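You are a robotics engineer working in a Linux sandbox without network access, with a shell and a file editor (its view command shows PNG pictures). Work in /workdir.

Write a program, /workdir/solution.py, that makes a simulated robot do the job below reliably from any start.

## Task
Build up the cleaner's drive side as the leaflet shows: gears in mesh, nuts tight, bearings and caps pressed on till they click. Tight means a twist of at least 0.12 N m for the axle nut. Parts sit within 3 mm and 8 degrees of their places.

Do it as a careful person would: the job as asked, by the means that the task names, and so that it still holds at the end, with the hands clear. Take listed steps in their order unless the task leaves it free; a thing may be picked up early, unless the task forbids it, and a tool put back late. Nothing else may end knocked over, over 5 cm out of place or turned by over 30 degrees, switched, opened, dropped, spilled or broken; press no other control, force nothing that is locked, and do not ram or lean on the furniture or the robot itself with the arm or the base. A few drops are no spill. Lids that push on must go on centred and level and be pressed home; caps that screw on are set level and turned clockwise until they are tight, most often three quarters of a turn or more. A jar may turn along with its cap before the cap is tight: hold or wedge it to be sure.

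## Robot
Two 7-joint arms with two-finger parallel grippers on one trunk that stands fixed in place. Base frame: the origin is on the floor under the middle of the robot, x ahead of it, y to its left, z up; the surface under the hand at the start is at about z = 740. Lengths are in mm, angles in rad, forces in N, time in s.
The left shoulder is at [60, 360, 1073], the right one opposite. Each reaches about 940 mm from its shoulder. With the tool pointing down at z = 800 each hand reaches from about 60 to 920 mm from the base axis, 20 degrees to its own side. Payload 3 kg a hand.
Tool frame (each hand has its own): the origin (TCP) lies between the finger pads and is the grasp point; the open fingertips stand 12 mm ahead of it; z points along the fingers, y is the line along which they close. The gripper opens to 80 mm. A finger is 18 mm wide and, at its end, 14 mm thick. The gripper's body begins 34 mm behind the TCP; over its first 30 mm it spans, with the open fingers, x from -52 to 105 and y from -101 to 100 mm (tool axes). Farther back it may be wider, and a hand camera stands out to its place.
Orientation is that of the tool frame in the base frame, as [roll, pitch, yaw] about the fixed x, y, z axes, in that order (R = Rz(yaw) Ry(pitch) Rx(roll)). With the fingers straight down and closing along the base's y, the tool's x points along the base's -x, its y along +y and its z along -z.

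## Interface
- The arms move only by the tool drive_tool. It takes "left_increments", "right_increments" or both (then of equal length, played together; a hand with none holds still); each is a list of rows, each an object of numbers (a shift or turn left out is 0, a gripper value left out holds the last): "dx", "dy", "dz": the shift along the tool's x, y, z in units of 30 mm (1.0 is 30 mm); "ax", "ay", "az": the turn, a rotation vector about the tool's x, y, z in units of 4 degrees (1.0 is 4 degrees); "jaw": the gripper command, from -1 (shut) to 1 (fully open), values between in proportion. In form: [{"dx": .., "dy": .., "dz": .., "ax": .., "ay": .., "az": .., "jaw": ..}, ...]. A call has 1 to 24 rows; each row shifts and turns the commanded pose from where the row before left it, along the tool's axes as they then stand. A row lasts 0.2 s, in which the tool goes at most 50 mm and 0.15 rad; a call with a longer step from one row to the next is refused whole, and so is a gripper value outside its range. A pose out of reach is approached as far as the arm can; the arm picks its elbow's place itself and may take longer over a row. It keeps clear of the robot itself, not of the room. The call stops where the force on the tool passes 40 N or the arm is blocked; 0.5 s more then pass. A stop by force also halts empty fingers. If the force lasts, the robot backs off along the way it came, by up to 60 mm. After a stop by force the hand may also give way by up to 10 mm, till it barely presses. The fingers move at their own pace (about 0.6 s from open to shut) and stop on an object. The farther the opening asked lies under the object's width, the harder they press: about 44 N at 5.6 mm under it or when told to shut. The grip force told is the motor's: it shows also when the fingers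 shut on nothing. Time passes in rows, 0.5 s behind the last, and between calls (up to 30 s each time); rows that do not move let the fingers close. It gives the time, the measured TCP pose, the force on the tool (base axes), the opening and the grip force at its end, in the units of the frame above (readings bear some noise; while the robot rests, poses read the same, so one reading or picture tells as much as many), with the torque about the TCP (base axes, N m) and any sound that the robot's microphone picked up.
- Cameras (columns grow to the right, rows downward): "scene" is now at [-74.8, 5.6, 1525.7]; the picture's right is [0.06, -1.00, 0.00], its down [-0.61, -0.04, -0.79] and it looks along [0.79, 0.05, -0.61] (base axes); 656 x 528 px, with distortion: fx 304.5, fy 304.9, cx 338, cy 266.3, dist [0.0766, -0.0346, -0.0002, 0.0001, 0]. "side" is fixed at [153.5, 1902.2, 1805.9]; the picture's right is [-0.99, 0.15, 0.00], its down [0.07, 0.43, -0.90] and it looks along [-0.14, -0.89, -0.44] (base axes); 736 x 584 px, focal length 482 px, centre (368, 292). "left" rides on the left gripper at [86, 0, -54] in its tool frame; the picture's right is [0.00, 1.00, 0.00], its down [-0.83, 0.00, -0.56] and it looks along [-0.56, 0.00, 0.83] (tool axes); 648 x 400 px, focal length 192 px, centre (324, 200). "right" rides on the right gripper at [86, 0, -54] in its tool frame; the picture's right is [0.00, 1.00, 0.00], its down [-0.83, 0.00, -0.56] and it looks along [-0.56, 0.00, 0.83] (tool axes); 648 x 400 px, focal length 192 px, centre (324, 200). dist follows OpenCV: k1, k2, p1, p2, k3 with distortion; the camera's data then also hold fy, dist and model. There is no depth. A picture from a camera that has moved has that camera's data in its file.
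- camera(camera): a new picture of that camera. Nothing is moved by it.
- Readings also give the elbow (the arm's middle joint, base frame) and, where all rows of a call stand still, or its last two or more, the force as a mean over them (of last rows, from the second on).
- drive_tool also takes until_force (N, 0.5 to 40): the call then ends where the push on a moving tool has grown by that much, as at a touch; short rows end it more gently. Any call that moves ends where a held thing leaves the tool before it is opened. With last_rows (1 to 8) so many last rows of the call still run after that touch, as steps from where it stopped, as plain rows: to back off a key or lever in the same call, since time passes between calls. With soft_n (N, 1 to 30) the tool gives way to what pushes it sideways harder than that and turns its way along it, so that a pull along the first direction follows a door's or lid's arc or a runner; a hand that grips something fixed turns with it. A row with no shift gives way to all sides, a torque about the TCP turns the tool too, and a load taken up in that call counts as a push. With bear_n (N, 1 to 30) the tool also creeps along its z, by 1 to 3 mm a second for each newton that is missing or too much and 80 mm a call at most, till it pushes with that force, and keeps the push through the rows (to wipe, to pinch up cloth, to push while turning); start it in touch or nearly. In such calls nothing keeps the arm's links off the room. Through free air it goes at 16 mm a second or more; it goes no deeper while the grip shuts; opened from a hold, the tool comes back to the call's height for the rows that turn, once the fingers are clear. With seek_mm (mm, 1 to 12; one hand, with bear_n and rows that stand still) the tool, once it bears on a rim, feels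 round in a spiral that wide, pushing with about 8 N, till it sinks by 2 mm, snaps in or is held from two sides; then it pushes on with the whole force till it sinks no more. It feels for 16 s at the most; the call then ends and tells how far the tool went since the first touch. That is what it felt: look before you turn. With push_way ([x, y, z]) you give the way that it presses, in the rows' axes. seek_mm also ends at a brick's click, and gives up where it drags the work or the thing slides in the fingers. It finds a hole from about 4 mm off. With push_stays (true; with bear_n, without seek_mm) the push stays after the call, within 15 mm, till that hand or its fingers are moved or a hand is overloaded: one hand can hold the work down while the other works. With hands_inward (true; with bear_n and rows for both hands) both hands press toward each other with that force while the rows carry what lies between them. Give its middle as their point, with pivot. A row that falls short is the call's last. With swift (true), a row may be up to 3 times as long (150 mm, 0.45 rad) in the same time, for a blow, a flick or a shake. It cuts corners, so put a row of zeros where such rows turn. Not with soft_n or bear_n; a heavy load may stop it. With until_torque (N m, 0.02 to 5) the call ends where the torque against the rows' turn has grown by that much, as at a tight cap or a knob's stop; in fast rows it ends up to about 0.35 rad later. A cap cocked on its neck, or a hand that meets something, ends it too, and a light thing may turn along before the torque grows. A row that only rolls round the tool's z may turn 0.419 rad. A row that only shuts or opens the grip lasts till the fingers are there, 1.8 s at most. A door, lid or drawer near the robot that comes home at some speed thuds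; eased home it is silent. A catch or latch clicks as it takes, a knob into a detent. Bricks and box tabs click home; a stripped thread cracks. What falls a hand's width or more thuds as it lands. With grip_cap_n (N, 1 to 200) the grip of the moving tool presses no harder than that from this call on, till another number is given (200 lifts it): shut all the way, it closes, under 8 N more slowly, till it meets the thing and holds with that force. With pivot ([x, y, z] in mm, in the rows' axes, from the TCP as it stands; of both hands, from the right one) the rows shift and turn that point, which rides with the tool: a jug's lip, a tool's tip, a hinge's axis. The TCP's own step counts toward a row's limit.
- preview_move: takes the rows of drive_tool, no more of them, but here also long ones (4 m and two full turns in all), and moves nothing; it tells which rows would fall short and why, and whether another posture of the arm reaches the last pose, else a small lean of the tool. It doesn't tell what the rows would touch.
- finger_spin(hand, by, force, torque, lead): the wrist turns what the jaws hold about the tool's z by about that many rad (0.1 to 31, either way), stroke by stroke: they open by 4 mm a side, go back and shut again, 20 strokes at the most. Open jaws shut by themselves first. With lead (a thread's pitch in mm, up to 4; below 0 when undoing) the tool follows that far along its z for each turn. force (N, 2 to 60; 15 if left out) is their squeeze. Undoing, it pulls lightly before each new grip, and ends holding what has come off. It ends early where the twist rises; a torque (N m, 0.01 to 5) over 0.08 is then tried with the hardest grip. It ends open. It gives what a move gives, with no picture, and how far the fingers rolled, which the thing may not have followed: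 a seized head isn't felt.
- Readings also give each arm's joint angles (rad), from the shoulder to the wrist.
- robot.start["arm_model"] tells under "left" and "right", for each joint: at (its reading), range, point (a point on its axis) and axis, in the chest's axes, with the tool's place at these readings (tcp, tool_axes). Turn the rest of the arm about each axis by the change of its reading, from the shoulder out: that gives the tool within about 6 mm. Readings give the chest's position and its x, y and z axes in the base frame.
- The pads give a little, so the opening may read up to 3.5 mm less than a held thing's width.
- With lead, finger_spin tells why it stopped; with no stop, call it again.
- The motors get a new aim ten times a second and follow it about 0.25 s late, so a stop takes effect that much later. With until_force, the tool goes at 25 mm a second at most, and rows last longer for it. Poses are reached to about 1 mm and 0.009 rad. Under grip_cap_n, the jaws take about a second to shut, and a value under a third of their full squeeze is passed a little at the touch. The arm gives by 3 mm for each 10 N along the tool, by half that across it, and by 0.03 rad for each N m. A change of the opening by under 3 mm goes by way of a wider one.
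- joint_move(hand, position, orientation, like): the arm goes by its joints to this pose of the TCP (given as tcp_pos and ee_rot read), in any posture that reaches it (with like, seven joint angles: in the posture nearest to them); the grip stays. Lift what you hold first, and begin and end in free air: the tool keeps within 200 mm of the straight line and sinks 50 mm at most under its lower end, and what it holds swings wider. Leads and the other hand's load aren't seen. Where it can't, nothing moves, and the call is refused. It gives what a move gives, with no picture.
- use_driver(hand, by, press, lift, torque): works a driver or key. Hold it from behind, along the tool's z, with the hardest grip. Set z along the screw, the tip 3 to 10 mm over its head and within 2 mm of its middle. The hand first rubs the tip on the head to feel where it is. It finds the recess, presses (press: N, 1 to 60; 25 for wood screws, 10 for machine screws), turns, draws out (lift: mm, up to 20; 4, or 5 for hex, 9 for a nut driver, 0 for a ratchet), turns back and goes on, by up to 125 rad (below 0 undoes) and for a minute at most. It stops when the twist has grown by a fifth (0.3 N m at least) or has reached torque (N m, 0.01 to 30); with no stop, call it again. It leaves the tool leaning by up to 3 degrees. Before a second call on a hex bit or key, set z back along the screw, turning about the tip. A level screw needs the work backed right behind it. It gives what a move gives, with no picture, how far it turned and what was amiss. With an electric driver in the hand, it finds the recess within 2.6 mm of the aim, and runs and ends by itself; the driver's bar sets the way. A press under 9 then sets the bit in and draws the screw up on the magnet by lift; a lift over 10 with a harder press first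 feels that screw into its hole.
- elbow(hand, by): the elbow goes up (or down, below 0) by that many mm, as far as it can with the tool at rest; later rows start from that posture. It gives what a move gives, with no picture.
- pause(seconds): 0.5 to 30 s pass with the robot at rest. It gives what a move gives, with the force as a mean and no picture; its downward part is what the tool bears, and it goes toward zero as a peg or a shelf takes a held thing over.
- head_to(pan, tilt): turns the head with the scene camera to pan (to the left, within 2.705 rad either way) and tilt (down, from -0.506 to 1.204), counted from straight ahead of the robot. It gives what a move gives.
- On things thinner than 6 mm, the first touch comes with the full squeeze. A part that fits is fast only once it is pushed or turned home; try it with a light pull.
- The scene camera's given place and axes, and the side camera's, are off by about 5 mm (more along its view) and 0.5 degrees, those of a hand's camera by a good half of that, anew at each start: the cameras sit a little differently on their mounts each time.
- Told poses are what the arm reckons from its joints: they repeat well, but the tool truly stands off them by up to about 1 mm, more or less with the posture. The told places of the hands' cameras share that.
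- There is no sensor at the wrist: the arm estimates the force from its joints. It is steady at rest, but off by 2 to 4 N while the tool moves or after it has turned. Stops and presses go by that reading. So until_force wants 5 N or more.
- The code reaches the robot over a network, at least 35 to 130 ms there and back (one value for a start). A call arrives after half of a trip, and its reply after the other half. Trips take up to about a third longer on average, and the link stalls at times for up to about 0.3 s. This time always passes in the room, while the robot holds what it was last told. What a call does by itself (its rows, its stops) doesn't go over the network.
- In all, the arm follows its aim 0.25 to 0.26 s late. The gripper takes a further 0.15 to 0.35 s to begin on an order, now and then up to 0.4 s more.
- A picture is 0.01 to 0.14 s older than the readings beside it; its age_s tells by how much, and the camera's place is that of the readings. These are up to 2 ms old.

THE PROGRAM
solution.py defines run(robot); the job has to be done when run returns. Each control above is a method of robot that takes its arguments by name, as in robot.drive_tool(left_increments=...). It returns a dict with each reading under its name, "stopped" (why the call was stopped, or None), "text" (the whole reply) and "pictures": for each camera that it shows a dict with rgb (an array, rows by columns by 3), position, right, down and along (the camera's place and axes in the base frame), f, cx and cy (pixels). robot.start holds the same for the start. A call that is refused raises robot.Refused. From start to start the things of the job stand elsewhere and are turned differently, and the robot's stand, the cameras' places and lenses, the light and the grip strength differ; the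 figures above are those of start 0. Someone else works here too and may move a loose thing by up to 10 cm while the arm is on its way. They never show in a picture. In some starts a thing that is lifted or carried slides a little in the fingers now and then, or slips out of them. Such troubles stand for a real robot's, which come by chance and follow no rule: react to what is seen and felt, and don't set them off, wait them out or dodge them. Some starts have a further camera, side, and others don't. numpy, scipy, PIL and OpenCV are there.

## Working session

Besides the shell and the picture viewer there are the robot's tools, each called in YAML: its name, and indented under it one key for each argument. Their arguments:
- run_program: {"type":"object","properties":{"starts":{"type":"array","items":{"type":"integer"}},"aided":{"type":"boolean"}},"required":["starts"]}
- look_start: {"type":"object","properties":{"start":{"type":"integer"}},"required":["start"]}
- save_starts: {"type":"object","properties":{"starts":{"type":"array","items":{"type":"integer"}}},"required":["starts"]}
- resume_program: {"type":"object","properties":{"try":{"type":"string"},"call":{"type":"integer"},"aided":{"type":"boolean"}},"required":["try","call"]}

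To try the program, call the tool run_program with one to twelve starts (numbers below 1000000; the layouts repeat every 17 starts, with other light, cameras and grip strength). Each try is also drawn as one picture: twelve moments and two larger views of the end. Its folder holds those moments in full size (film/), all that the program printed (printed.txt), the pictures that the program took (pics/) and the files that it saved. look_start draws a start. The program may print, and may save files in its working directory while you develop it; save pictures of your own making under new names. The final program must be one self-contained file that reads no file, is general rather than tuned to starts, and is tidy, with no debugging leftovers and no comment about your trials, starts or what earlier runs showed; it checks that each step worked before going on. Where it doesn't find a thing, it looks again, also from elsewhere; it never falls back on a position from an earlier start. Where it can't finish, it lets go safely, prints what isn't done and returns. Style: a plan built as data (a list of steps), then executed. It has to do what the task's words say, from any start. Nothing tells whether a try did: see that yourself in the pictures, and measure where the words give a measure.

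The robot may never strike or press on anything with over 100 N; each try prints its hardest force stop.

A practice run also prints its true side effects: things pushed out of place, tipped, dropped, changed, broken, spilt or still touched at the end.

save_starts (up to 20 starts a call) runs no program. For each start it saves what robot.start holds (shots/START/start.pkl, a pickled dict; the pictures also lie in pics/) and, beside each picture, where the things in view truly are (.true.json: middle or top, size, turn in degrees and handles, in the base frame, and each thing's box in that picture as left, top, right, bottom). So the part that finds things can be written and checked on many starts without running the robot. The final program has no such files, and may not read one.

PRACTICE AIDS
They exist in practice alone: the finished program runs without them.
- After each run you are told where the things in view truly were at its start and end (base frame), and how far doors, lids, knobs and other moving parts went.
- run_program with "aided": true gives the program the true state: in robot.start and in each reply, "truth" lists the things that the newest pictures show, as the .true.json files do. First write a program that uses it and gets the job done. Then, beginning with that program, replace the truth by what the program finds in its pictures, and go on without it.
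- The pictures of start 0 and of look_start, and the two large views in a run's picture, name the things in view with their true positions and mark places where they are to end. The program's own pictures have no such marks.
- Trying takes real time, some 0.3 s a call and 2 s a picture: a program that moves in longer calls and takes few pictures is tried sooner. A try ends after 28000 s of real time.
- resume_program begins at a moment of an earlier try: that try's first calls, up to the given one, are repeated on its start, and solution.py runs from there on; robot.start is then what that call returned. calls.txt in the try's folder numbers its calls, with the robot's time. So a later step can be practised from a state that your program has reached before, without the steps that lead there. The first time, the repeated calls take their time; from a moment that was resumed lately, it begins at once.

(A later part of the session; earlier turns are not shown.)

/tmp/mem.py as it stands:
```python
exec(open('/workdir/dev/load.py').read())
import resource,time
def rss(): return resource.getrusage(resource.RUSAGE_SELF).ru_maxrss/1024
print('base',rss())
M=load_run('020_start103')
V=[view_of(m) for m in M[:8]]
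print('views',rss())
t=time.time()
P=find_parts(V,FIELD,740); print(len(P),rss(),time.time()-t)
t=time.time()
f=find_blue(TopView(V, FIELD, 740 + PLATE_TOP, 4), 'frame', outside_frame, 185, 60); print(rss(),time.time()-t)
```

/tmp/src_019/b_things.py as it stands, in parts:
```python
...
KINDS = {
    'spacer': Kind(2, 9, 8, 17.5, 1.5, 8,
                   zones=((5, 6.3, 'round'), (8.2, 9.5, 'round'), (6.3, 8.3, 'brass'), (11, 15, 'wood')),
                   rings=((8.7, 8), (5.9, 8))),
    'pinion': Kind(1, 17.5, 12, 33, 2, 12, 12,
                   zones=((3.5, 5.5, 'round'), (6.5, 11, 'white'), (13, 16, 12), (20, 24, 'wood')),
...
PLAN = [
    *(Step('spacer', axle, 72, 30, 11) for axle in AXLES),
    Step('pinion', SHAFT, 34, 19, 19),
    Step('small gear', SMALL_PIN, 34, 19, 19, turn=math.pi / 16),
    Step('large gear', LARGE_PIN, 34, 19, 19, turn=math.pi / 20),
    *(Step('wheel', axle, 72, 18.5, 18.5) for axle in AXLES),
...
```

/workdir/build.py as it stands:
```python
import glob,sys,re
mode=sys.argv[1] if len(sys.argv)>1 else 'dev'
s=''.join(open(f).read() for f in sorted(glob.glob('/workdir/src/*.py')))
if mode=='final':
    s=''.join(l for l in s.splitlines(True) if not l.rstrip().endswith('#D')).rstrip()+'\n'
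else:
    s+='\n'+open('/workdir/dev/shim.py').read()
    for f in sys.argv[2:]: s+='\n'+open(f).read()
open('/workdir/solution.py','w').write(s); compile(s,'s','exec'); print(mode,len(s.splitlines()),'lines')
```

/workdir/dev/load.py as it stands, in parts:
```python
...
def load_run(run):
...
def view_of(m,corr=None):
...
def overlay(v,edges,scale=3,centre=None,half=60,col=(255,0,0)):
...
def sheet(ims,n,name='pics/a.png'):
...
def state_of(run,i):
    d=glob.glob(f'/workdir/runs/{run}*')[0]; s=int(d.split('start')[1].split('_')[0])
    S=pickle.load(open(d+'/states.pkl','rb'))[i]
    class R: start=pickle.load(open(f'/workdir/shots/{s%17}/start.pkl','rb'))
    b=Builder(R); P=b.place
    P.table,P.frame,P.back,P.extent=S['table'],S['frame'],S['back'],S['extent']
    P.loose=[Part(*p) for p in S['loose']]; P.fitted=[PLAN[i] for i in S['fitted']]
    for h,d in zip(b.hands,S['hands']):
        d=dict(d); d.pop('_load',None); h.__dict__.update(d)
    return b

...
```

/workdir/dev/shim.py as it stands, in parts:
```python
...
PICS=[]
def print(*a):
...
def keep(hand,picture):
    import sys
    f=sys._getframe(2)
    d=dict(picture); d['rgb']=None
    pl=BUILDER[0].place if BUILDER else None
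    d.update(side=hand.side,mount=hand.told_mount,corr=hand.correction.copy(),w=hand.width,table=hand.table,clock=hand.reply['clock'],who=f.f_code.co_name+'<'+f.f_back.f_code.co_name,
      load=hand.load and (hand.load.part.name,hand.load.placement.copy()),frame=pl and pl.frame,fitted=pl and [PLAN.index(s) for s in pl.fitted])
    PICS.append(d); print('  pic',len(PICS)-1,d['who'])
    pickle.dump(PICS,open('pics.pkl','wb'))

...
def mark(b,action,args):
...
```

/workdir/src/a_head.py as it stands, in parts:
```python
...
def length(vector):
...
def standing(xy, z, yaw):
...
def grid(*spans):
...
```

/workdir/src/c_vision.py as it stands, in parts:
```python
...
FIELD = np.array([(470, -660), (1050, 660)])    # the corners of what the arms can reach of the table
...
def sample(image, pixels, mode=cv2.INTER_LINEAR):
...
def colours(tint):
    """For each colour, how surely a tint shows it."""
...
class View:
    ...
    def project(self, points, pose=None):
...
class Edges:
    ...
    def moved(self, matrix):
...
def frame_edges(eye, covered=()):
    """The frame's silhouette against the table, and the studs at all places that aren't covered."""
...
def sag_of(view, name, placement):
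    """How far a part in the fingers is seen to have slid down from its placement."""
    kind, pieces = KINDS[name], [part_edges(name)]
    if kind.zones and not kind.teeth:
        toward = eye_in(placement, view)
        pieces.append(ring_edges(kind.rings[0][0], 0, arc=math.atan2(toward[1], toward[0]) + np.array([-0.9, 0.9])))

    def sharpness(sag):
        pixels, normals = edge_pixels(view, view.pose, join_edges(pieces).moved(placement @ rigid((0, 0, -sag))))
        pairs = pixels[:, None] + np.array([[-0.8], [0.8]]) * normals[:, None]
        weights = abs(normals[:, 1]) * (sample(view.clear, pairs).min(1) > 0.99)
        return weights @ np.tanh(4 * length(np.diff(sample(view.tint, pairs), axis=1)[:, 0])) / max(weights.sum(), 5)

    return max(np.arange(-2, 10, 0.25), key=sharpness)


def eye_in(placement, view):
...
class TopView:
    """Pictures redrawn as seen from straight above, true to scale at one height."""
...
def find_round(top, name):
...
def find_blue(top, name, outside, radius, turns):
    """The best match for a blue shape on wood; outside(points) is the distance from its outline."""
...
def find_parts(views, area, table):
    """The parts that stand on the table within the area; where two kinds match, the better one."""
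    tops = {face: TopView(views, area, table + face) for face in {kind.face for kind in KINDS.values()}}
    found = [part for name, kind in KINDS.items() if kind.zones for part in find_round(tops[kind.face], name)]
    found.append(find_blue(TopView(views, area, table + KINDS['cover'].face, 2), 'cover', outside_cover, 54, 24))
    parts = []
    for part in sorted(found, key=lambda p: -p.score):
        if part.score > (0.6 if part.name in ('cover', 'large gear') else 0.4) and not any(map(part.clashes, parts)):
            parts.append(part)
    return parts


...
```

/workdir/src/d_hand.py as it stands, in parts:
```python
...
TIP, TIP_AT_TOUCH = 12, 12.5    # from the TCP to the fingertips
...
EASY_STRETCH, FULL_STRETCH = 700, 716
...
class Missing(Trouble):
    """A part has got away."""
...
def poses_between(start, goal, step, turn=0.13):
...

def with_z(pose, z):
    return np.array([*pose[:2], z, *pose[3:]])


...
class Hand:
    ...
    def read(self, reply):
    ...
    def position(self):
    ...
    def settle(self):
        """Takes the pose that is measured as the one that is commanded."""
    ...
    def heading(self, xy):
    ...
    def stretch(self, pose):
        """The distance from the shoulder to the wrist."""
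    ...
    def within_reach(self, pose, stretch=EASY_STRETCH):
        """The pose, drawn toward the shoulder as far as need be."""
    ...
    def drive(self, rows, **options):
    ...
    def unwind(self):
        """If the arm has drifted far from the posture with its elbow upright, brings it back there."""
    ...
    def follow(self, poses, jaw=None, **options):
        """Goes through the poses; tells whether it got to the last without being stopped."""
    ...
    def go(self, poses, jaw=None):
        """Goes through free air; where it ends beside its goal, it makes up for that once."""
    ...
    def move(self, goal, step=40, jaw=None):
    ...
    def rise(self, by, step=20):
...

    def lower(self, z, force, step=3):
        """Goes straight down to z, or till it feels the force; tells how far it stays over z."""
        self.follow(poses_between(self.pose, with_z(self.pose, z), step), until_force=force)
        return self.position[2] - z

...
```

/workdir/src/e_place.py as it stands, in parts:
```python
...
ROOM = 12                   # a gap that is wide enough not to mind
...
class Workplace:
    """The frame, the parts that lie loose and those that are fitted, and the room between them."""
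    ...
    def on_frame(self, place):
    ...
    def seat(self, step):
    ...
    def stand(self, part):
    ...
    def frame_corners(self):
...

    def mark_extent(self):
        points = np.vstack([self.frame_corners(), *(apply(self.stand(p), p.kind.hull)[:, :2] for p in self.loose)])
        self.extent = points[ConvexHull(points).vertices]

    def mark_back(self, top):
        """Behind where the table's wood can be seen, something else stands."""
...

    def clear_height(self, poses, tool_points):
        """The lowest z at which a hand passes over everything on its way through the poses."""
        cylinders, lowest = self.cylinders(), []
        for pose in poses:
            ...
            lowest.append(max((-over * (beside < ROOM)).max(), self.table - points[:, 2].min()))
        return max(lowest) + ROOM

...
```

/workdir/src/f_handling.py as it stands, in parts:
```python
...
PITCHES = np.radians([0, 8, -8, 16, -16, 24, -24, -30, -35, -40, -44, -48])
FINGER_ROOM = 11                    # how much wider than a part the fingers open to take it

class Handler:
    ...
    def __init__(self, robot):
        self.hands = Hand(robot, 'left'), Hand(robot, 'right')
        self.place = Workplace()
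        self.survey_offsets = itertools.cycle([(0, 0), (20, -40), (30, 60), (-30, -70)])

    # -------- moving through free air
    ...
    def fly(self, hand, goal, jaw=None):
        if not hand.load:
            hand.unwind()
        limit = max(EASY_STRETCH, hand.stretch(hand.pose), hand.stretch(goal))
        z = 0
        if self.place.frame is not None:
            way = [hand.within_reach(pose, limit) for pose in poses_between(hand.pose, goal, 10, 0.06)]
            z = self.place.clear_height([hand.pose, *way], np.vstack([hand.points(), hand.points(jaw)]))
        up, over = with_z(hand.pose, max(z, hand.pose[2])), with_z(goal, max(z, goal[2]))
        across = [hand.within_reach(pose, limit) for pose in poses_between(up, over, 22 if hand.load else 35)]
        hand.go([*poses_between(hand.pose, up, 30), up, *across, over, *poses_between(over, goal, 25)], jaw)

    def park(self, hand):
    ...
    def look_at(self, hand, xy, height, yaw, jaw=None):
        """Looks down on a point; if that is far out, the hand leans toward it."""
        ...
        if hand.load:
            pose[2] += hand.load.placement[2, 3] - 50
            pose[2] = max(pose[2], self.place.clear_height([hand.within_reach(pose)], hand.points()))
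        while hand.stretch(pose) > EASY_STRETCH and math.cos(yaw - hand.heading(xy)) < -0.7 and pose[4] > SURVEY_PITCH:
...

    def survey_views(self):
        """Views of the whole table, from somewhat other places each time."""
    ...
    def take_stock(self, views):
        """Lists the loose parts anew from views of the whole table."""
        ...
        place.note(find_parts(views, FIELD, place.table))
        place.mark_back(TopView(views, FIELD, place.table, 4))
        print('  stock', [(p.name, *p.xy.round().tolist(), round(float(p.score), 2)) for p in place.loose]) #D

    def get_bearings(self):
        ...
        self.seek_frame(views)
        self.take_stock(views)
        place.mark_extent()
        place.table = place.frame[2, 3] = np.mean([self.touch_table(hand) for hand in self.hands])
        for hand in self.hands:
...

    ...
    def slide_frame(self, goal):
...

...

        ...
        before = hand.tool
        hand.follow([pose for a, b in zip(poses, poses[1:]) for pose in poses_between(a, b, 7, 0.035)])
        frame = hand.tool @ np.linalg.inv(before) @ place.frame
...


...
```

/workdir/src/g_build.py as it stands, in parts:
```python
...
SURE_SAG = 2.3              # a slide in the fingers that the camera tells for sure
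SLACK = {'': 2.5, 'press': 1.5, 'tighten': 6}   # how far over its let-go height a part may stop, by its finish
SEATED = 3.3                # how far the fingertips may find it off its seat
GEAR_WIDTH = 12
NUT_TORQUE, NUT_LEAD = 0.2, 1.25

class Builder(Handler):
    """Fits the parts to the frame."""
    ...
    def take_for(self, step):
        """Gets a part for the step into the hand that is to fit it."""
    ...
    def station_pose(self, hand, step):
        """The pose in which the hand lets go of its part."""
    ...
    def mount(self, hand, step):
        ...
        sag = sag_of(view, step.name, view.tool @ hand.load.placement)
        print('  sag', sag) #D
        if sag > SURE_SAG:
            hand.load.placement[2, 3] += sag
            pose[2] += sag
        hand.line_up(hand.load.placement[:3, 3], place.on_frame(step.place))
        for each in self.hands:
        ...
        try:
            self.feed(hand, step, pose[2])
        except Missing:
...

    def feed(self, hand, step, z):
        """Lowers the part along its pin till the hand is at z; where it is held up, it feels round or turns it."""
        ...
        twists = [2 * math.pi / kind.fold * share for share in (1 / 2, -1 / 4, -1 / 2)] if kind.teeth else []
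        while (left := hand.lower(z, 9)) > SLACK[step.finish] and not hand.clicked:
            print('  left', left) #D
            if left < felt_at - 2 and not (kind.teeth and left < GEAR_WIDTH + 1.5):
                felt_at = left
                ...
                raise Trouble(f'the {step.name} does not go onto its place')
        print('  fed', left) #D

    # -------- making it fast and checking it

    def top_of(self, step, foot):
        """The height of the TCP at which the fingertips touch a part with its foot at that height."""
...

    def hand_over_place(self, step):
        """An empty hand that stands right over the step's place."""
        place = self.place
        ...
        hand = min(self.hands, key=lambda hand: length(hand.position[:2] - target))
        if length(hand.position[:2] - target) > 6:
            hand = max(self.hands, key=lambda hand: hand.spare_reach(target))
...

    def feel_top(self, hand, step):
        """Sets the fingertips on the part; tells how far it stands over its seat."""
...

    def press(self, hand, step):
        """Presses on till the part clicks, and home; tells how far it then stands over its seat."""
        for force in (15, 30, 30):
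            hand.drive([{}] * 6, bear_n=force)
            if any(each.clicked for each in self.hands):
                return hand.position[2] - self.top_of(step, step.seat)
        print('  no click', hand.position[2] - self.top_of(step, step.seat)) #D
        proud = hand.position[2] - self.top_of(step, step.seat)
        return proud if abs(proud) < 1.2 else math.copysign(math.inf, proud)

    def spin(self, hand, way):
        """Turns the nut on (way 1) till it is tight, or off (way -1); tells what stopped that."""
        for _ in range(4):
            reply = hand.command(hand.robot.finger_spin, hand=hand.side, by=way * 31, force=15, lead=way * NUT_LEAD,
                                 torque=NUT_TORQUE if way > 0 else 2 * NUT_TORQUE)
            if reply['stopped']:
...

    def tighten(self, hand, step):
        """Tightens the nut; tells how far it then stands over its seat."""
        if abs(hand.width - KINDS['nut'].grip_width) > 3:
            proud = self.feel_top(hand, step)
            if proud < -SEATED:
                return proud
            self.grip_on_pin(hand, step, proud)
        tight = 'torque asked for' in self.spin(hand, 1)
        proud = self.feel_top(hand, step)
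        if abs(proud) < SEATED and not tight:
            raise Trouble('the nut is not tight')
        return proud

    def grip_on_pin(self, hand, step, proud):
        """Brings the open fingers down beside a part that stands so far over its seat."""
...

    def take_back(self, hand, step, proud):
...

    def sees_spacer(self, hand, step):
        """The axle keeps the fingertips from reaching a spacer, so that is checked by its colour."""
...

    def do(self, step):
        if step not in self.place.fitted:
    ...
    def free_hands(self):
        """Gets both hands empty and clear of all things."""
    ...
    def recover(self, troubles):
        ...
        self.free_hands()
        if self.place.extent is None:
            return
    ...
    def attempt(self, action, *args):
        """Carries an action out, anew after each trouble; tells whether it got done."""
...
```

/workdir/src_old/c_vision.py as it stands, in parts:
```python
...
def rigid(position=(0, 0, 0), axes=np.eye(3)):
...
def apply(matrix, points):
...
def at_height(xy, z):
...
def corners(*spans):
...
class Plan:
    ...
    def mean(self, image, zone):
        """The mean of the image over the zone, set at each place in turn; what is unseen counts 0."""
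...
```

```bash
cd /workdir && cp -r src /tmp/src_020 && python3 - <<'E'
import re
def sub(f,a,b):
    s=open('src/'+f).read(); assert s.count(a)==1,(f,a,s.count(a)); open('src/'+f,'w').write(s.replace(a,b))
sub('c_vision.py','''    tops = {face: TopView(views, area, table + face) for face in {kind.face for kind in KINDS.values()}}
    found = [part for name, kind in KINDS.items() if kind.zones for part in find_round(tops[kind.face], name)]
    found.append(find_blue(TopView(views, area, table + KINDS['cover'].face, 2), 'cover', outside_cover, 54, 24))
''','''    found = [find_blue(TopView(views, area, table + KINDS['cover'].face, 2), 'cover', outside_cover, 54, 24)]
    for face in sorted({kind.face for kind in KINDS.values()}):
        top = TopView(views, area, table + face)
        found += [part for name, kind in KINDS.items() if kind.zones and kind.face == face
                  for part in find_round(top, name)]
        del top
''')
sub('c_vision.py','np.arange(-2, 10, 0.25), key=sharpness','np.arange(-2, 7, 0.25), key=sharpness')
sub('e_place.py','''    def mark_extent(self):
        points = np.vstack([self.frame_corners(), *(apply(self.stand(p), p.kind.hull)[:, :2] for p in self.loose)])
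        self.extent''','''    def mark_extent(self, top):
        """What lies between the things, or between them and the table's near edge, is table."""
        points = np.vstack([self.frame_corners(), *(apply(self.stand(p), p.kind.hull)[:, :2] for p in self.loose)])
        ys, xs = top.xy[0, :, 1], top.xy[1:-1, 0, 0]
        hues = top.tint[:, (ys > points[:, 1].min()) & (ys < points[:, 1].max()), :2]
        edge = xs[(length(np.median(hues[2:] - hues[:-2], 1)) > 0.035) & (xs < points[:, 0].min())]
        if len(edge):
            points = np.vstack([points, points * (0, 1) + (edge.max() + ROOM, 0)])
        self.extent''')
sub('e_place.py','''    def clear_height(self, poses, tool_points):
        """The lowest z at which a hand passes over everything on its way through the poses."""
''','''    def clear_heights(self, poses, tool_points):
        """For each pose, the lowest z at which a hand passes over everything."""
        if self.frame is None:
            return np.zeros(len(poses))
''')
sub('e_place.py','return max(lowest) + ROOM','return np.array(lowest) + ROOM')
sub('f_handling.py','''        if not hand.load:
            hand.unwind()
        limit = max(EASY_STRETCH, hand.stretch(hand.pose), hand.stretch(goal))
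        z = 0
        if self.place.frame is not None:
            way = [hand.within_reach(pose, limit) for pose in poses_between(hand.pose, goal, 10, 0.06)]
            z = self.place.clear_height([hand.pose, *way], np.vstack([hand.points(), hand.points(jaw)]))
        up, over = with_z(hand.pose, max(z, hand.pose[2])), with_z(goal, max(z, goal[2]))
        across = [hand.within_reach(pose, limit) for pose in poses_between(up, over, 22 if hand.load else 35)]
        hand.go([*poses_between(hand.pose, up, 30), up, *across, over, *poses_between(over, goal, 25)], jaw)
''','''        """An empty hand goes above all that is on its way; a load is carried as low as will do."""
        if not hand.load:
            hand.unwind()
        limit = max(EASY_STRETCH, hand.stretch(hand.pose), hand.stretch(goal))
        way = [hand.pose, *poses_between(hand.pose, with_z(goal, hand.pose[2]), 11 if hand.load else 17, 0.065)]
        floors = self.place.clear_heights([hand.within_reach(pose, limit) for pose in way],
                                          np.vstack([hand.points(), hand.points(jaw)]))
        ends = hand.pose[2], goal[2]
        if hand.load:
            floors = floors.clip(self.place.table + CARRY + hand.load.placement[2, 3])
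            floors[[0, -1]] = np.maximum(floors[[0, -1]], ends)
            marks = np.arange(len(way))
            heights = (floors - CLIMB * abs(marks - marks[:, None])).max(1)
        else:
            heights = np.linspace(*np.maximum(floors.max(), ends), len(way))
        up, over = with_z(hand.pose, heights[0]), with_z(goal, heights[-1])
        across = [hand.within_reach(with_z(pose, z), limit) for pose, z in zip(way[2::2], heights[2::2])]
        hand.go([*poses_between(hand.pose, up, 30), up, *across, over, over, *poses_between(over, goal, 25)], jaw)
''')
sub('f_handling.py','self.place.clear_height([hand.within_reach(pose)], hand.points()))','*self.place.clear_heights([hand.within_reach(pose)], hand.points()))')
sub('f_handling.py','''FINGER_ROOM = 11 ''','''CARRY, CLIMB = 25, 14               # a load's least height over the table, and its climb in half a row
FINGER_ROOM = 11 ''')
sub('f_handling.py','''        place.mark_back(TopView(views, FIELD, place.table, 4))
''','''        top = TopView(views, FIELD, place.table, 4)
        place.mark_back(top)
        if not self.oriented:
            place.mark_extent(top)
''')
sub('f_handling.py','''        self.take_stock(views)
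        place.mark_extent()
        place.table =''','''        self.take_stock(views)
        place.table =''')
sub('f_handling.py','''        self.take_stock(views)
        place.mark_extent()
''','''        self.take_stock(views)
        self.oriented = True
''')
sub('f_handling.py','''        self.place = Workplace()
''','''        self.place = Workplace()
        self.oriented = False
''')
sub('g_build.py','if self.place.extent is None:','if not self.oriented:')
# mount / feed
sub('g_build.py','''        print('  sag', sag) #D
        if sag > SURE_SAG:
            hand.load.placement[2, 3] += sag
            pose[2] += sag
''','''        print('  sag', sag) #D
''')
sub('g_build.py','self.feed(hand, step, pose[2])','self.feed(hand, step, pose[2], SLACK[step.finish] + (sag if sag > SURE_SAG else 0))')
sub('g_build.py','''    def feed(self, hand, step, z):''','''    def feed(self, hand, step, z, slack):''')
sub('g_build.py','''> SLACK[step.finish] and not hand.clicked:''','''> slack and not hand.clicked:''')
sub('g_build.py','''            if left < felt_at - 2 and not (kind.teeth and left < GEAR_WIDTH + 1.5):''','''            if left < felt_at - 2:''')
sub('g_build.py','''GEAR_WIDTH = 12
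''','')
sub('g_build.py','''        print('  fed', left) #D
''','''        print('  fed', left) #D
        if felt_at < math.inf:
            dragged = (hand.tool @ hand.load.placement)[:2, 3] - self.place.on_frame(step.place)
            self.place.frame = rigid((*dragged, 0)) @ self.place.frame
''')
sub('g_build.py','''    def hand_over_place(self, step):
        """An empty hand that stands right over the step's place."""''','''    def hand_over_place(self, step, look):
        """An empty hand that stands right over the step's place."""''')
sub('g_build.py','if length(hand.position[:2] - target) > 6:','if look or length(hand.position[:2] - target) > 6:')
s=open('src/g_build.py').read()
a=s.index('    def press(self, hand, step):'); b=s.index('    def spin(self')
s=s[:a]+'''    def press(self, hand, step):
        """Presses on till the part clicks; tells how far it then stands over its seat, and whether it is fast."""
        proud = self.feel_top(hand, step)
        print('  felt', proud) #D
        if proud < -SEATED:
            return proud, False
        for force in (15, 30, 30):
            hand.drive([{}] * 6, bear_n=force)
            if clicked := any(each.clicked for each in self.hands):
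                break
        proud = hand.position[2] - self.top_of(step, step.seat)
        hand.ease_off()
        return proud, clicked or abs(proud) < 1.2

'''+s[b:]
a=s.index('    def tighten(self, hand, step):'); b=s.index('    def grip_on_pin(self')
s=s[:a]+'''    def tighten(self, hand, step):
        """Tightens the nut; tells how far it then stands over its seat, and whether it is tight."""
        if abs(hand.width - KINDS['nut'].grip_width) > 3:
            proud = self.feel_top(hand, step)
            if proud < -SEATED:
                return proud, False
            self.grip_on_pin(hand, step, proud)
        tight = 'torque asked for' in self.spin(hand, 1)
        return self.feel_top(hand, step), tight

'''+s[b:]
a=s.index('    def sees_spacer(self'); b=s.index('    def do(self')
s=s[:a]+'''    def see_spacer(self, hand, step):
        """The axle keeps the fingertips from reaching a spacer, so that is known by its colour."""
        hand.move(with_z(hand.pose, self.place.table + step.entry + TIP + 12), 20, 60)
        view, span = hand.look(), np.arange(-12, 12.1)
        square = apply(self.place.seat(step), at_height(grid(span, span), KINDS['spacer'].height))
        share = colours(sample(view.tint, view.project(square)))['brass'].mean()
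        print('  spacer brass', share) #D
        return (0, True) if share > 0.04 else (-math.inf, False)

    def finish(self, step):
        """Makes a part that is on its pin fast, and checks that it is home; in doubt, again after a new look."""
        for look in (False, True):
            hand = self.hand_over_place(step, look)
            if step.name == 'spacer':
                proud, fast = self.see_spacer(hand, step)
            elif step.finish:
                proud, fast = getattr(self, step.finish)(hand, step)
            else:
                proud, fast = self.feel_top(hand, step), True
            print('  proud', proud, fast) #D
            hand.rise(15)
            if fast and abs(proud) < SEATED:
                return
        if proud < -SEATED:
            self.place.fitted.remove(step)
            raise Missing(f'the {step.name} is not on its pin')
        self.take_back(hand, step, proud)

'''+s[b:]
open('src/g_build.py','w').write(s)
sub('d_hand.py','''    def lower(self, z, force, step=3):''','''    def ease_off(self):
        """Takes back a push; the arm is sprung, so it rises by less than it is told to."""
        self.follow([with_z(self.pose, self.pose[2] + by) for by in (7, 14, 21, 21)])
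        self.settle()

    def lower(self, z, force, step=3):''')
E
sed -i 's/P=b.place$/P=b.place; b.oriented=True/' dev/shim.py dev/load.py; grep -n oriented dev/*.py | cut -c1-120
cat > /tmp/sp.py <<'E'
exec(open('/workdir/dev/load.py').read())
span=np.arange(-12,12.1)
for d in sorted(glob.glob('/workdir/runs/020*')):
    try: M=load_run(os.path.basename(d))
    except Exception as e: continue
    out=[]
    for i,m in enumerate(M):
        if m['who'].startswith('sees_spacer'):
            v=view_of(m); st=PLAN[m['fitted'][-1]]
        elif m['who']=='mount<do' and m['load'][0]=='spacer':
            v=view_of(m); st=PLAN[len(m['fitted'])]
        else: continue
        sq=apply(m['frame']@standing(st.place,st.seat,0),at_height(grid(span,span),8))
        out.append((m['who'][:4],round(float(colours(sample(v.tint,v.project(sq)))['brass'].mean()),3)))
    print(d[-3:],out)
E
python3 /tmp/sp.py; python3 /tmp/mem.py
```

```text
dev/load.py:41:    b=Builder(R); P=b.place; b.oriented=True
dev/shim.py:35:    b=Builder(Fake); P=b.place; b.oriented=True
103 [('moun', 0.0), ('sees', 0.221), ('moun', 0.0), ('sees', 0.17)]
104 [('moun', 0.0), ('sees', 0.179), ('moun', 0.0), ('sees', 0.19)]
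105 [('moun', 0.0), ('sees', 0.182), ('moun', 0.0), ('sees', 0.241)]
106 []
110 []
111 [('moun', 0.0), ('sees', 0.232), ('moun', 0.0), ('sees', 0.225)]
112 [('moun', 0.0), ('sees', 0.28), ('moun', 0.0), ('sees', 0.154)]
114 [('moun', 0.0), ('sees', 0.218), ('moun', 0.0), ('sees', 0.209)]
116 [('moun', 0.0), ('sees', 0.219), ('moun', 0.0), ('sees', 0.196)]
117 [('moun', 0.0), ('sees', 0.199), ('moun', 0.0), ('sees', 0.204)]
base 79.41796875
views 147.13671875
18 341.09765625 7.524307489395142
341.09765625 0.615973711013794
```

```bash
cd /workdir && python3 - <<'E'
def sub(f,a,b):
    s=open('src/'+f).read(); assert s.count(a)==1,(f,a,s.count(a)); open('src/'+f,'w').write(s.replace(a,b))
sub('c_vision.py','''    for face in sorted({kind.face for kind in KINDS.values()}):
        top = TopView(views, area, table + face)
        found += [part for name, kind in KINDS.items() if kind.zones and kind.face == face
                  for part in find_round(top, name)]
        del top
''','''    (near, right), (far, left) = area
    for y, face in itertools.product(np.arange(right, left - 120, 400), {kind.face for kind in KINDS.values()}):
        strip = TopView(views, [(near, y), (far, min(y + 520, left))], table + face)
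        found += [part for name, kind in KINDS.items() if kind.zones and kind.face == face
                  for part in find_round(strip, name)]
''')
s=open('dev/shim.py').read()
s=s.replace("    PICS.append(d)","    d['truth']=TRUTH[0]; d['loose']=pl and [(p.name,p.xy,p.yaw,p.score) for p in pl.loose]\n    PICS.append(d)").replace("PICS=[]","PICS=[]; TRUTH=[None]")
open('dev/shim.py','w').write(s)
E
python3 /tmp/mem.py
cat > dev/inj.py <<'E'
# fault injection: opens the fingers in mid carry
import random
INJ=dict(armed=False,where=None)
_drive=Hand.drive
def drive(self,rows,**o):
    if INJ['armed'] and self.load and len(rows)>6 and not o:
        INJ['armed']=False
        k=RND.randint(1,max(2,min(len(rows)-3,16)))
        rows=[dict(r) for r in rows[:k+3]]
        rows[k-1]['jaw']=min(1,(self.width+12)/40-1); rows[-1]['jaw']=-1
        rows+=[{}]*3
        try: _drive(self,rows)
        finally: self.settle(); INJ['where']=self.position.copy(); print('INJECTED drop at',self.position-(0,0,self.table),'row',k)
    return _drive(self,rows,**o)
Hand.drive=drive
def spy(robot):
    cam=robot.camera
    class R:
        def __getattr__(s,k): return getattr(robot,k)
        def camera(s,**a):
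            r=cam(**a); TRUTH[0]=r.get('truth'); return r
    return R()
E
cat > dev/drop1.py <<'E'
def run(robot):
    global RND
    seed=int(abs(robot.start['right_tcp_pos'][0]*977+robot.start['left_tcp_pos'][1]*131+robot.start['pictures']['scene']['f']*1e4))
    RND=random.Random(seed); first=RND.choice([0,0,2,5,7,7,9,9,11,13,14,14])
    print('FIRST',first)
    b=Builder(spy(robot))
    if not all(b.attempt(a) for a in (b.withdraw,b.get_bearings,b.bring_frame,b.fetch_far_parts)): return
    for i,step in enumerate(PLAN):
        if i>=first:
            INJ.update(armed=False,where=None)
            def drop():
                hand=b.take_for(step); INJ['armed']=True
                try:
                    pose=b.station_pose(hand,step); b.look_at(hand,pose[:2],step.entry,pose[3])
                except Missing: pass
                INJ['armed']=False
                b.free_hands()
                if INJ['where'] is None: return
                xy=INJ['where'][:2]
                for turn in (1,0.5,0,-0.5):
                    b.look_at(hand,xy,40,hand.heading(xy)-hand.sign*turn*math.pi,80)
                print('TRUTH',step.name,[t for t in (TRUTH[0] or []) if step.name.split()[-1] in t['name'] and length(np.array(t['centre'][:2])-xy)<150])
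                b.take_stock(b.survey_views())
            if not b.attempt(drop): return
            need=sum(s.name==step.name for s in PLAN[i:])
            if sum(p.name==step.name for p in b.place.loose)<need:
                mark(b,b.do,(step,)); print('Not done: stray',step.name); print('Not done: stray '+step.name); return
        if not b.attempt(b.do,step): print('Not done: '+str(step)); return
    b.attempt(b.withdraw); print('The drive side is built up.')
E
python3 build.py dev dev/inj.py dev/drop1.py
```

```text
base 79.21875
views 147.27734375
18 285.9921875 7.637446403503418
285.9921875 0.42758917808532715
dev 1774 lines
```

run_program:
  starts: [200,201,202,203,204,208,209,212]
  aided: true

```text
start 200: the program ran to its end; ended at 844 s after 286 calls; force stops 0; side effects: none; picture: runs/021_start200/film.png
truly, at the start (base frame, mm): cleaner side frame middle [770.0, 15.0, 776.0], turned -90.0 degrees; white pinion middle [879.0, -81.0, 746.0], turned -67.0 degrees; large idler gear middle [609.0, -65.0, 746.0], turned -113.0 degrees; small idler gear middle [645.0, 212.0, 746.0], turned -131.0 degrees; axle spacer middle [581.0, 56.0, 744.0], turned -45.0 degrees; drive wheel middle [955.0, 360.0, 761.0], turned -97.0 degrees; bumper roller middle [604.0, 133.0, 749.0], turned 45.0 degrees; axle spacer middle [615.0, -169.0, 744.0], turned -102.0 degrees; drive wheel middle [793.0, -417.0, 761.0], turned -156.0 degrees; bumper roller middle [726.0, -240.0, 749.0], turned 109.0 degrees; gear cover middle [786.0, 375.0, 751.0], turned -121.0 degrees; sealed bearing middle [755.0, 273.0, 744.0], turned 113.0 degrees; axle nut middle [627.0, 27.0, 747.0], turned 103.0 degrees; sealed bearing middle [602.0, -233.0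, 744.0], turned 43.0 degrees; axle nut middle [784.0, -264.0, 747.0], turned -111.0 degrees; push cap middle [670.0, -150.0, 746.0], turned -162.0 degrees
truly, at the end (base frame, mm): cleaner side frame middle [770.0, 15.0, 776.0], turned -90.0 degrees; white pinion middle [879.0, -81.0, 746.0], turned -67.0 degrees; large idler gear middle [609.0, -65.0, 746.0], turned -113.0 degrees; small idler gear middle [645.0, 212.0, 746.0], turned -131.0 degrees; axle spacer middle [581.0, 56.0, 744.0], turned -45.0 degrees; drive wheel middle [955.0, 360.0, 761.0], turned -97.0 degrees; bumper roller middle [604.0, 133.0, 749.0], turned 45.0 degrees; axle spacer middle [615.0, -169.0, 744.0], turned -102.0 degrees; drive wheel middle [793.0, -417.0, 761.0], turned -156.0 degrees; bumper roller middle [726.0, -240.0, 749.0], turned 109.0 degrees; gear cover middle [786.0, 375.0, 751.0], turned -121.0 degrees; sealed bearing middle [755.0, 273.0, 744.0], turned 113.0 degrees; axle nut middle [627.0, 27.0, 747.0], turned 103.0 degrees; sealed bearing middle [602.0, -233.0, 744.0], turned 43.0 degrees; axle nut middle [784.0, -264.0, 747.0], turned -111.0 degrees; push cap middle [670.0, -150.0, 746.0], turned -162.0 degrees

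start 201: the simulator could not run this start; take another

start 202: the simulator could not run this start; take another

start 203: the simulator could not run this start; take another

start 204: the program ran to its end; ended at 496 s after 188 calls; force stops 0; side effects: none; picture: runs/021_start204/film.png
truly, at the start (base frame, mm): cleaner side frame middle [783.0, -103.0, 776.0], turned -86.0 degrees; white pinion middle [656.0, 209.0, 746.0], turned 34.0 degrees; large idler gear middle [906.0, -167.0, 746.0], turned 166.0 degrees; small idler gear middle [606.0, 78.0, 746.0], turned 138.0 degrees; axle spacer middle [755.0, 249.0, 744.0], turned 56.0 degrees; drive wheel middle [840.0, 237.0, 761.0], turned 171.0 degrees; bumper roller middle [590.0, 327.0, 749.0], turned -174.0 degrees; axle spacer middle [553.0, -456.0, 744.0], turned 157.0 degrees; drive wheel middle [696.0, -366.0, 761.0], turned 174.0 degrees; bumper roller middle [633.0, -246.0, 749.0], turned -82.0 degrees; gear cover middle [615.0, -130.0, 751.0], turned -100.0 degrees; sealed bearing middle [847.0, 125.0, 744.0], turned 174.0 degrees; axle nut middle [673.0, 49.0, 747.0], turned 160.0 degrees; sealed bearing middle [568.0, -322.0, 744.0], turned -123.0 degrees; axle nut middle [561.0, -223.0, 747.0], turned -12.0 degrees; push cap middle [775.0, -375.0, 746.0], turned 86.0 degrees
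truly, at the end (base frame, mm): cleaner side frame middle [751.0, -125.0, 776.0], turned -86.0 degrees; white pinion middle [689.0, 220.0, 746.0], turned 34.0 degrees; large idler gear middle [621.0, -30.0, 746.0], turned 146.0 degrees; small idler gear middle [606.0, 78.0, 746.0], turned 138.0 degrees; axle spacer middle [755.0, 249.0, 744.0], turned 56.0 degrees; drive wheel middle [590.0, 180.0, 761.0], turned 151.0 degrees; bumper roller middle [590.0, 327.0, 749.0], turned -174.0 degrees; axle spacer middle [711.0, -224.0, 760.0], turned -82.0 degrees; drive wheel middle [696.0, -366.0, 761.0], turned 174.0 degrees; bumper roller middle [633.0, -246.0, 749.0], turned -82.0 degrees; gear cover middle [615.0, -130.0, 751.0], turned -100.0 degrees; sealed bearing middle [560.0, 19.0, 744.0], turned 155.0 degrees; axle nut middle [673.0, 49.0, 747.0], turned 160.0 degrees; sealed bearing middle [568.0, -322.0, 744.0], turned -123.0 degrees; axle nut middle [561.0, -223.0, 747.0], turned -12.0 degrees; push cap middle [775.0, -375.0, 746.0], turned 86.0 degrees
Not done: stray
Not done: stray spacer

start 208: the program ran to its end; ended at 1007 s after 359 calls; force stops 0; side effects: none; picture: runs/021_start208/film.png
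truly, at the start (base frame, mm): cleaner side frame middle [841.0, -68.0, 776.0], turned -93.0 degrees; white pinion middle [649.0, -138.0, 746.0], turned 40.0 degrees; large idler gear middle [606.0, -270.0, 746.0], turned -42.0 degrees; small idler gear middle [642.0, 95.0, 746.0], turned 123.0 degrees; axle spacer middle [725.0, 387.0, 744.0], turned 122.0 degrees; drive wheel middle [788.0, 213.0, 761.0], turned 72.0 degrees; bumper roller middle [600.0, 164.0, 749.0], turned -83.0 degrees; axle spacer middle [540.0, -122.0, 744.0], turned 51.0 degrees; drive wheel middle [780.0, -325.0, 761.0], turned -95.0 degrees; bumper roller middle [686.0, -339.0, 749.0], turned -10.0 degrees; gear cover middle [623.0, -20.0, 751.0], turned -98.0 degrees; sealed bearing middle [820.0, 328.0, 744.0], turned -3.0 degrees; axle nut middle [652.0, 356.0, 747.0], turned -122.0 degrees; sealed bearing middle [664.0, -421.0, 744.0], turned -160.0 degrees; axle nut middle [887.0, -447.0, 747.0], turned -29.0 degrees; push cap middle [748.0, -431.0, 746.0], turned -91.0 degrees
truly, at the end (base frame, mm): cleaner side frame middle [841.0, -68.0, 776.0], turned -93.0 degrees; white pinion middle [649.0, -138.0, 746.0], turned 40.0 degrees; large idler gear middle [606.0, -270.0, 746.0], turned -42.0 degrees; small idler gear middle [642.0, 95.0, 746.0], turned 123.0 degrees; axle spacer middle [725.0, 387.0, 744.0], turned 122.0 degrees; drive wheel middle [788.0, 213.0, 761.0], turned 72.0 degrees; bumper roller middle [600.0, 164.0, 749.0], turned -83.0 degrees; axle spacer middle [540.0, -122.0, 744.0], turned 51.0 degrees; drive wheel middle [821.0, -381.0, 761.0], turned -94.0 degrees; gear cover middle [600.0, -12.0, 751.0], turned -98.0 degrees; sealed bearing middle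 [820.0, 328.0, 744.0], turned -3.0 degrees; axle nut middle [652.0, 356.0, 747.0], turned -122.0 degrees; push cap middle [616.0, 288.0, 746.0], turned 79.0 degrees; push cap middle [630.0, -201.0, 746.0], turned -24.0 degrees; push cap middle [644.0, 469.0, 746.0], turned -78.0 degrees; drive side leaflet middle [1066.0, -122.0, 873.0], turned -93.0 degrees
truly, parts that move: white spares box right lid wing turns from 90 (shut) to 0 (open) degrees: 0 at the start, 0 to 0 on the way, 0 at the end

start 209: the simulator could not run this start; take another

start 212: the program ran to its end; ended at 942 s after 311 calls; force stops 0; side effects: none; picture: runs/021_start212/film.png
truly, at the start (base frame, mm): cleaner side frame middle [774.0, 55.0, 776.0], turned -89.0 degrees; white pinion middle [659.0, 80.0, 746.0], turned 131.0 degrees; large idler gear middle [654.0, 163.0, 746.0], turned 173.0 degrees; small idler gear middle [767.0, 296.0, 746.0], turned -105.0 degrees; axle spacer middle [597.0, 26.0, 744.0], turned -44.0 degrees; drive wheel middle [912.0, 428.0, 761.0], turned -148.0 degrees; bumper roller middle [644.0, 302.0, 749.0], turned 167.0 degrees; axle spacer middle [693.0, -278.0, 744.0], turned 158.0 degrees; drive wheel middle [810.0, -230.0, 761.0], turned -90.0 degrees; bumper roller middle [854.0, -324.0, 749.0], turned 11.0 degrees; gear cover middle [895.0, -84.0, 751.0], turned -180.0 degrees; sealed bearing middle [643.0, 234.0, 744.0], turned 37.0 degrees; axle nut middle [628.0, 376.0, 747.0], turned 117.0 degrees; sealed bearing middle [698.0, -340.0, 744.0], turned -119.0 degrees; axle nut middle [634.0, -219.0, 747.0], turned 119.0 degrees; push cap middle [688.0, -227.0, 746.0], turned -174.0 degrees
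truly, at the end (base frame, mm): cleaner side frame middle [774.0, 55.0, 776.0], turned -89.0 degrees; white pinion middle [659.0, 80.0, 746.0], turned 131.0 degrees; large idler gear middle [654.0, 163.0, 746.0], turned 173.0 degrees; small idler gear middle [767.0, 296.0, 746.0], turned -105.0 degrees; axle spacer middle [597.0, 26.0, 744.0], turned -44.0 degrees; drive wheel middle [912.0, 428.0, 761.0], turned -148.0 degrees; bumper roller middle [644.0, 302.0, 749.0], turned 167.0 degrees; axle spacer middle [693.0, -278.0, 744.0], turned 158.0 degrees; drive wheel middle [810.0, -230.0, 761.0], turned -90.0 degrees; bumper roller middle [854.0, -324.0, 749.0], turned 11.0 degrees; gear cover middle [895.0, -84.0, 751.0], turned -180.0 degrees; sealed bearing middle [643.0, 234.0, 744.0], turned 37.0 degrees; axle nut middle [628.0, 376.0, 747.0], turned 117.0 degrees; sealed bearing middle [698.0, -340.0, 744.0], turned -119.0 degrees; axle nut middle [634.0, -219.0, 747.0], turned 119.0 degrees; push cap middle [688.0, -227.0, 746.0], turned -174.0 degrees
```

```bash
cd /workdir; ls -d runs/021*; dev/sum.sh 021 900; for s in 201 202 203 209; do echo "## $s"; ls runs/021_start$s | tr '\n' ' '; tail -3 runs/021_start$s/log.txt | cut -c1-200; done; free -m; df -h /workdir | tail -1; du -sh runs
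```

```text
runs/021_start200
runs/021_start201
runs/021_start202
runs/021_start203
runs/021_start204
runs/021_start208
runs/021_start209
runs/021_start212
--- 021_start200 a move was refused (row 3 steps farther than a row can; noth seeks 0 sags  OOR 0 stops 0
1 get_bearings @6: a move was refused (row 3 steps farther than a row can; nothing moved) 2 get_bearings @83: a move was refused (row 3 steps farther than a row can; nothing moved) 3 get_bearings @147: a move was refused (row 3 steps farther than a row can; nothing moved) 4 get_bearings @211: a move was refused (row 3 steps farther than a row can; nothing moved) 5 get_bearings @297: a move was refused (row 3 steps farther than a row can; nothing moved) 6 get_bearings @385: a move was refused (row 3 steps farther than a row can; nothing moved) 7 get_bearings @481: a move was refused (row 3 steps farther than a row can; nothing moved) 8 get_bearings @586: a move was refused (row 3 steps farther than a row can; nothing moved) 9 get_bearings @684: a move was refused (row 3 steps farther than a row can; nothing moved) 10 get_bearings @770: a move was refused (row 3 steps farther than a row ca
--- 021_start201     r 281.2 [ 523.4 -342.3  200.7] [161.6 -21.2] q [ 0.2 -0. seeks 0 sags  OOR 0 stops 0
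1 get_bearings @6: a move was refused (row 3 steps farther than a row can; nothing moved) 2 get_bearings @85: a move was refused (row 3 steps farther than a row can; nothing moved) 3 get_bearings @171: a move was refused (row 3 steps farther than a row can; nothing moved) 
--- 021_start202   frame sought [ 794. -112.] 87.0 0.6032472 seeks 0 sags  OOR 0 stops 0
1 get_bearings @5: the frame was not made out 2 get_bearings @135: the frame was not made out 3 get_bearings @264: there is no room to touch the table 4 get_bearings @306: a move was refused (row 3 steps farther than a row can; nothing moved) 
--- 021_start203   gripped [-7.31 -0.81 15.76] 24.3 seeks 0 sags  OOR 0 stops 0
1 get_bearings @5: a move was refused (row 3 steps farther than a row can; nothing moved) 
--- 021_start204 Not done: stray spacer seeks 0 sags  OOR 0 stops 0
4 drop @293: a move was refused (row 3 steps farther than a row can; nothing moved) 5 drop @305: a move was refused (row 3 steps farther than a row can; nothing moved) 6 drop @305: a move was refused (row 3 steps farther than a row can; nothing moved) 
--- 021_start208 a move was refused (row 3 steps farther than a row can; noth seeks 0 sags  OOR 0 stops 0
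1 get_bearings @6: a move was refused (row 3 steps farther than a row can; nothing moved) 2 get_bearings @83: a move was refused (row 3 steps farther than a row can; nothing moved) 4 bring_frame @328: a move was refused (row 3 steps farther than a row can; nothing moved) 5 bring_frame @387: a move was refused (row 3 steps farther than a row can; nothing moved) 6 bring_frame @392: a move was refused (row 3 steps farther than a row can; nothing moved) 7 bring_frame @492: a move was refused (row 3 steps farther than a row can; nothing moved) 8 bring_frame @594: a move was refused (row 3 steps farther than a row can; nothing moved) 9 bring_frame @671: a move was refused (row 3 steps farther than a row can; nothing moved) 10 bring_frame @748: a move was refused (row 3 steps farther than a row can; nothing moved) 11 bring_frame @825: a move was refused (row 3 steps farther than a row can; noth
--- 021_start209     l 457.5 [480.3 430.3 279.5] [0. 0.] q [-0.1 -0.3 -0.1  2 seeks 0 sags  OOR 0 stops 0
1 get_bearings @6: a move was refused (row 3 steps farther than a row can; nothing moved) 2 get_bearings @67: a move was refused (row 3 steps farther than a row can; nothing moved) 3 get_bearings @131: a move was refused (row 3 steps farther than a row can; nothing moved) 4 get_bearings @195: a move was refused (row 3 steps farther than a row can; nothing moved) 5 get_bearings @261: a move was refused (row 3 steps farther than a row can; nothing moved) 6 get_bearings @348: a move was refused (row 3 steps farther than a row can; nothing moved) 
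--- 021_start212 a move was refused (row 3 steps farther than a row can; noth seeks 0 sags  OOR 0 stops 0
1 get_bearings @6: a move was refused (row 3 steps farther than a row can; nothing moved) 2 get_bearings @85: a move was refused (row 3 steps farther than a row can; nothing moved) 3 get_bearings @170: a move was refused (row 3 steps farther than a row can; nothing moved) 4 get_bearings @247: a move was refused (row 3 steps farther than a row can; nothing moved) 5 get_bearings @334: a move was refused (row 3 steps farther than a row can; nothing moved) 6 get_bearings @429: a move was refused (row 3 steps farther than a row can; nothing moved) 7 get_bearings @566: a move was refused (row 3 steps farther than a row can; nothing moved) 8 get_bearings @657: a move was refused (row 3 steps farther than a row can; nothing moved) 9 get_bearings @755: a move was refused (row 3 steps farther than a row can; nothing moved) 10 get_bearings @846: a move was refused (row 3 steps farther than a row ca
## 201
log.txt pics pics.pkl printed.txt solution.py states.pkl     l 273.0 [493.  338.3 258.6] [-51.5  -5.8] q [ 0.8 -0.3 -0.7  2.5 -0.3  1.  -0.6] f [1.8, -2.3, 0.4] w 79.8  
    l 275.8 [481.4 429.9 280.2] [0. 0.] q [ 0.5 -0.4 -0.7  2.5 -0.3  0.9  0.1] f [1.2, -1.1, -0.3] w 79.8  
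    r 281.2 [ 523.4 -342.3  200.7] [161.6 -21.2] q [ 0.2 -0.1 -0.2  2.7 -0.6  0.2 -2.3] f [-2.6, 1.1, -6.5] w 79.8  
## 202
log.txt pics pics.pkl printed.txt solution.py states.pkl     r 464.8 [ 560. -120.  189.] [205.7 -24.1] q [ 0.3  0.1  0.1  2.5 -0.1  0.1 -3.1] f [2.4, 4.7, 0.9] w 79.6  
  pic 49 survey_views<get_bearings
  frame sought [ 794. -112.] 87.0 0.6032472
## 203
log.txt pics pics.pkl printed.txt solution.py states.pkl     r 301.5 [864.2 -80.3  17.2] [200. -30.] q [ 0.1  1.3  0.3  1.  -0.5  0.4 -2.9] f [1.9, -0.9, -0.5] w 36.5 {'until_force': 10} 
    r 302.7 [864.2 -80.3  17.3] [200. -30.] q [ 0.1  1.3  0.3  1.  -0.5  0.4 -2.9] f [1.2, -1.6, -0.3] w 24.3  
  gripped [-7.31 -0.81 15.76] 24.3
## 209
log.txt pics pics.pkl printed.txt solution.py states.pkl   pic 51 survey_views<get_bearings
    l 452.0 [501.3 384.1 262.9] [-36.8  -4.5] q [ 0.1 -0.2 -0.1  2.5 -0.1  0.9 -0.6] f [0.0, 0.8, -0.9] w 80.0  
    l 457.5 [480.3 430.3 279.5] [0. 0.] q [-0.1 -0.3 -0.1  2.5 -0.   0.9 -0.1] f [-1.1, 0.4, -0.8] w 80.0  
               total        used        free      shared  buff/cache   available
Mem:            3984         290        3786          13          62        3693
Swap:              0           0           0
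/dev/vda        252G  2.9G   79G   4% /
1.4G	runs
```

```bash
cd /workdir && python3 - <<'E'
def sub(f,a,b):
    s=open('src/'+f).read(); assert s.count(a)==1,(f,a,s.count(a)); open('src/'+f,'w').write(s.replace(a,b))
sub('f_handling.py','''        hand.go([*poses_between(hand.pose, up, 30), up, *across, over, over, *poses_between(over, goal, 25)], jaw)
''','''        hand.go([*poses_along([hand.pose, up, up, *across, over], 40), *poses_between(over, goal, 25)], jaw)
''')
sub('f_handling.py','''hand.follow([pose for a, b in zip(poses, poses[1:]) for pose in poses_between(a, b, 7, 0.035)])''','''hand.follow(poses_along(poses, 7, 0.035))''')
sub('d_hand.py','''def with_z(pose, z):''','''def poses_along(corners, step, turn=0.135):
    return [pose for a, b in zip(corners, corners[1:]) for pose in poses_between(a, b, step, turn)]


def with_z(pose, z):''')
E
grep -E "frame sought|calibrated|stock|^  table|trying" runs/021_start202/log.txt | cut -c1-420
cat > /tmp/p.py <<'E'
exec(open('/workdir/dev/load.py').read())
d='/workdir/runs/021_start202'
M=pickle.load(open(d+'/pics.pkl','rb'))
F=[f for f in sorted(glob.glob(d+'/pics/*.png'),key=lambda f:int(os.path.basename(f).split('_')[0])) if not os.path.basename(f).startswith('000')]
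for m,f in zip(M,F): m['file']=f
ims=[]
for i in (2,6,8,9,10,12):
    v=view_of(M[i]); fr=M[8]['frame']
    ims.append(overlay(v,[frame_edges(eye_in(fr,v)).moved(fr)],1))
sheet(ims,2)
E
python3 /tmp/p.py
```

```text
  frame sought [ 794. -108.] 87.0 0.60615396
  stock [('large gear', 635.0, -205.0, 0.92), ('cap', 542.0, -405.0, 0.91), ('cap', 633.0, -364.0, 0.9), ('pinion', 547.0, -67.0, 0.89), ('small gear', 558.0, -171.0, 0.87), ('roller', 689.0, -350.0, 0.86), ('spacer', 900.0, -122.0, 0.78), ('nut', 710.0, -469.0, 0.72), ('cap', 682.0, 316.0, 0.69), ('bearing', 788.0, 419.0, 0.64), ('wheel', 871.0, -372.0, 0.57), ('bearing', 595.0, -478.0, 0.56), ('roller', 785.0, 259.
  table left 739.0
  table right 739.8
  calibrated left [np.float64(0.35), np.float64(0.28)] [-0.52  1.58  1.51] [ 0.  -0.3  0.2] [ 794.82 -104.99  739.41] 89.84973624090738
the frame was not made out: trying again
  frame sought [ 794. -108.] 92.99999999999999 0.58061475
  stock [('cap', 543.0, -403.0, 0.92), ('pinion', 547.0, -66.0, 0.91), ('cap', 634.0, -362.0, 0.89), ('roller', 690.0, -349.0, 0.85), ('roller', 785.0, 258.0, 0.84), ('small gear', 558.0, -171.0, 0.81), ('cap', 859.0, 239.0, 0.79), ('spacer', 900.0, -122.0, 0.73), ('large gear', 636.0, -210.0, 0.72), ('bearing', 787.0, 418.0, 0.7), ('spacer', 680.0, 174.0, 0.69), ('nut', 711.0, -468.0, 0.69), ('wheel', 947.0, 251.0, 
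  table left 739.1
  table right 739.7
  calibrated left [np.float64(0.35), np.float64(0.35)] [-0.55  1.08  1.29] [-0.13 -0.28  0.16] [ 794.99 -105.57  739.41] 89.90933150539195
the frame was not made out: trying again
  frame sought [ 794. -112.] 87.0 0.5455002
  stock [('small gear', 558.0, -172.0, 0.94), ('large gear', 636.0, -206.0, 0.92), ('pinion', 547.0, -67.0, 0.91), ('cap', 544.0, -407.0, 0.88), ('cap', 634.0, -366.0, 0.87), ('roller', 690.0, -351.0, 0.85), ('spacer', 901.0, -123.0, 0.81), ('nut', 711.0, -470.0, 0.68), ('bearing', 596.0, -480.0, 0.67), ('wheel', 872.0, -373.0, 0.59), ('bearing', 788.0, 418.0, 0.46), ('cap', 681.0, 315.0, 0.41)]
there is no room to touch the table: trying again
  frame sought [794. -84.] 90.0 0.69064885
  stock [('large gear', 635.0, -209.0, 0.97), ('cap', 632.0, -360.0, 0.91), ('cap', 541.0, -402.0, 0.91), ('pinion', 546.0, -65.0, 0.84), ('roller', 785.0, 259.0, 0.84), ('cap', 858.0, 239.0, 0.84), ('small gear', 558.0, -174.0, 0.77), ('roller', 688.0, -348.0, 0.77), ('cover', 642.0, -68.0, 0.71), ('large gear', 787.0, 418.0, 0.71), ('spacer', 899.0, -121.0, 0.71), ('bearing', 594.0, -477.0, 0.63), ('wheel', 947.0, 
  table left 739.3
a move was refused (row 3 steps farther than a row can; nothing moved): trying again
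  frame sought [ 794. -112.] 87.0 0.6032472
```

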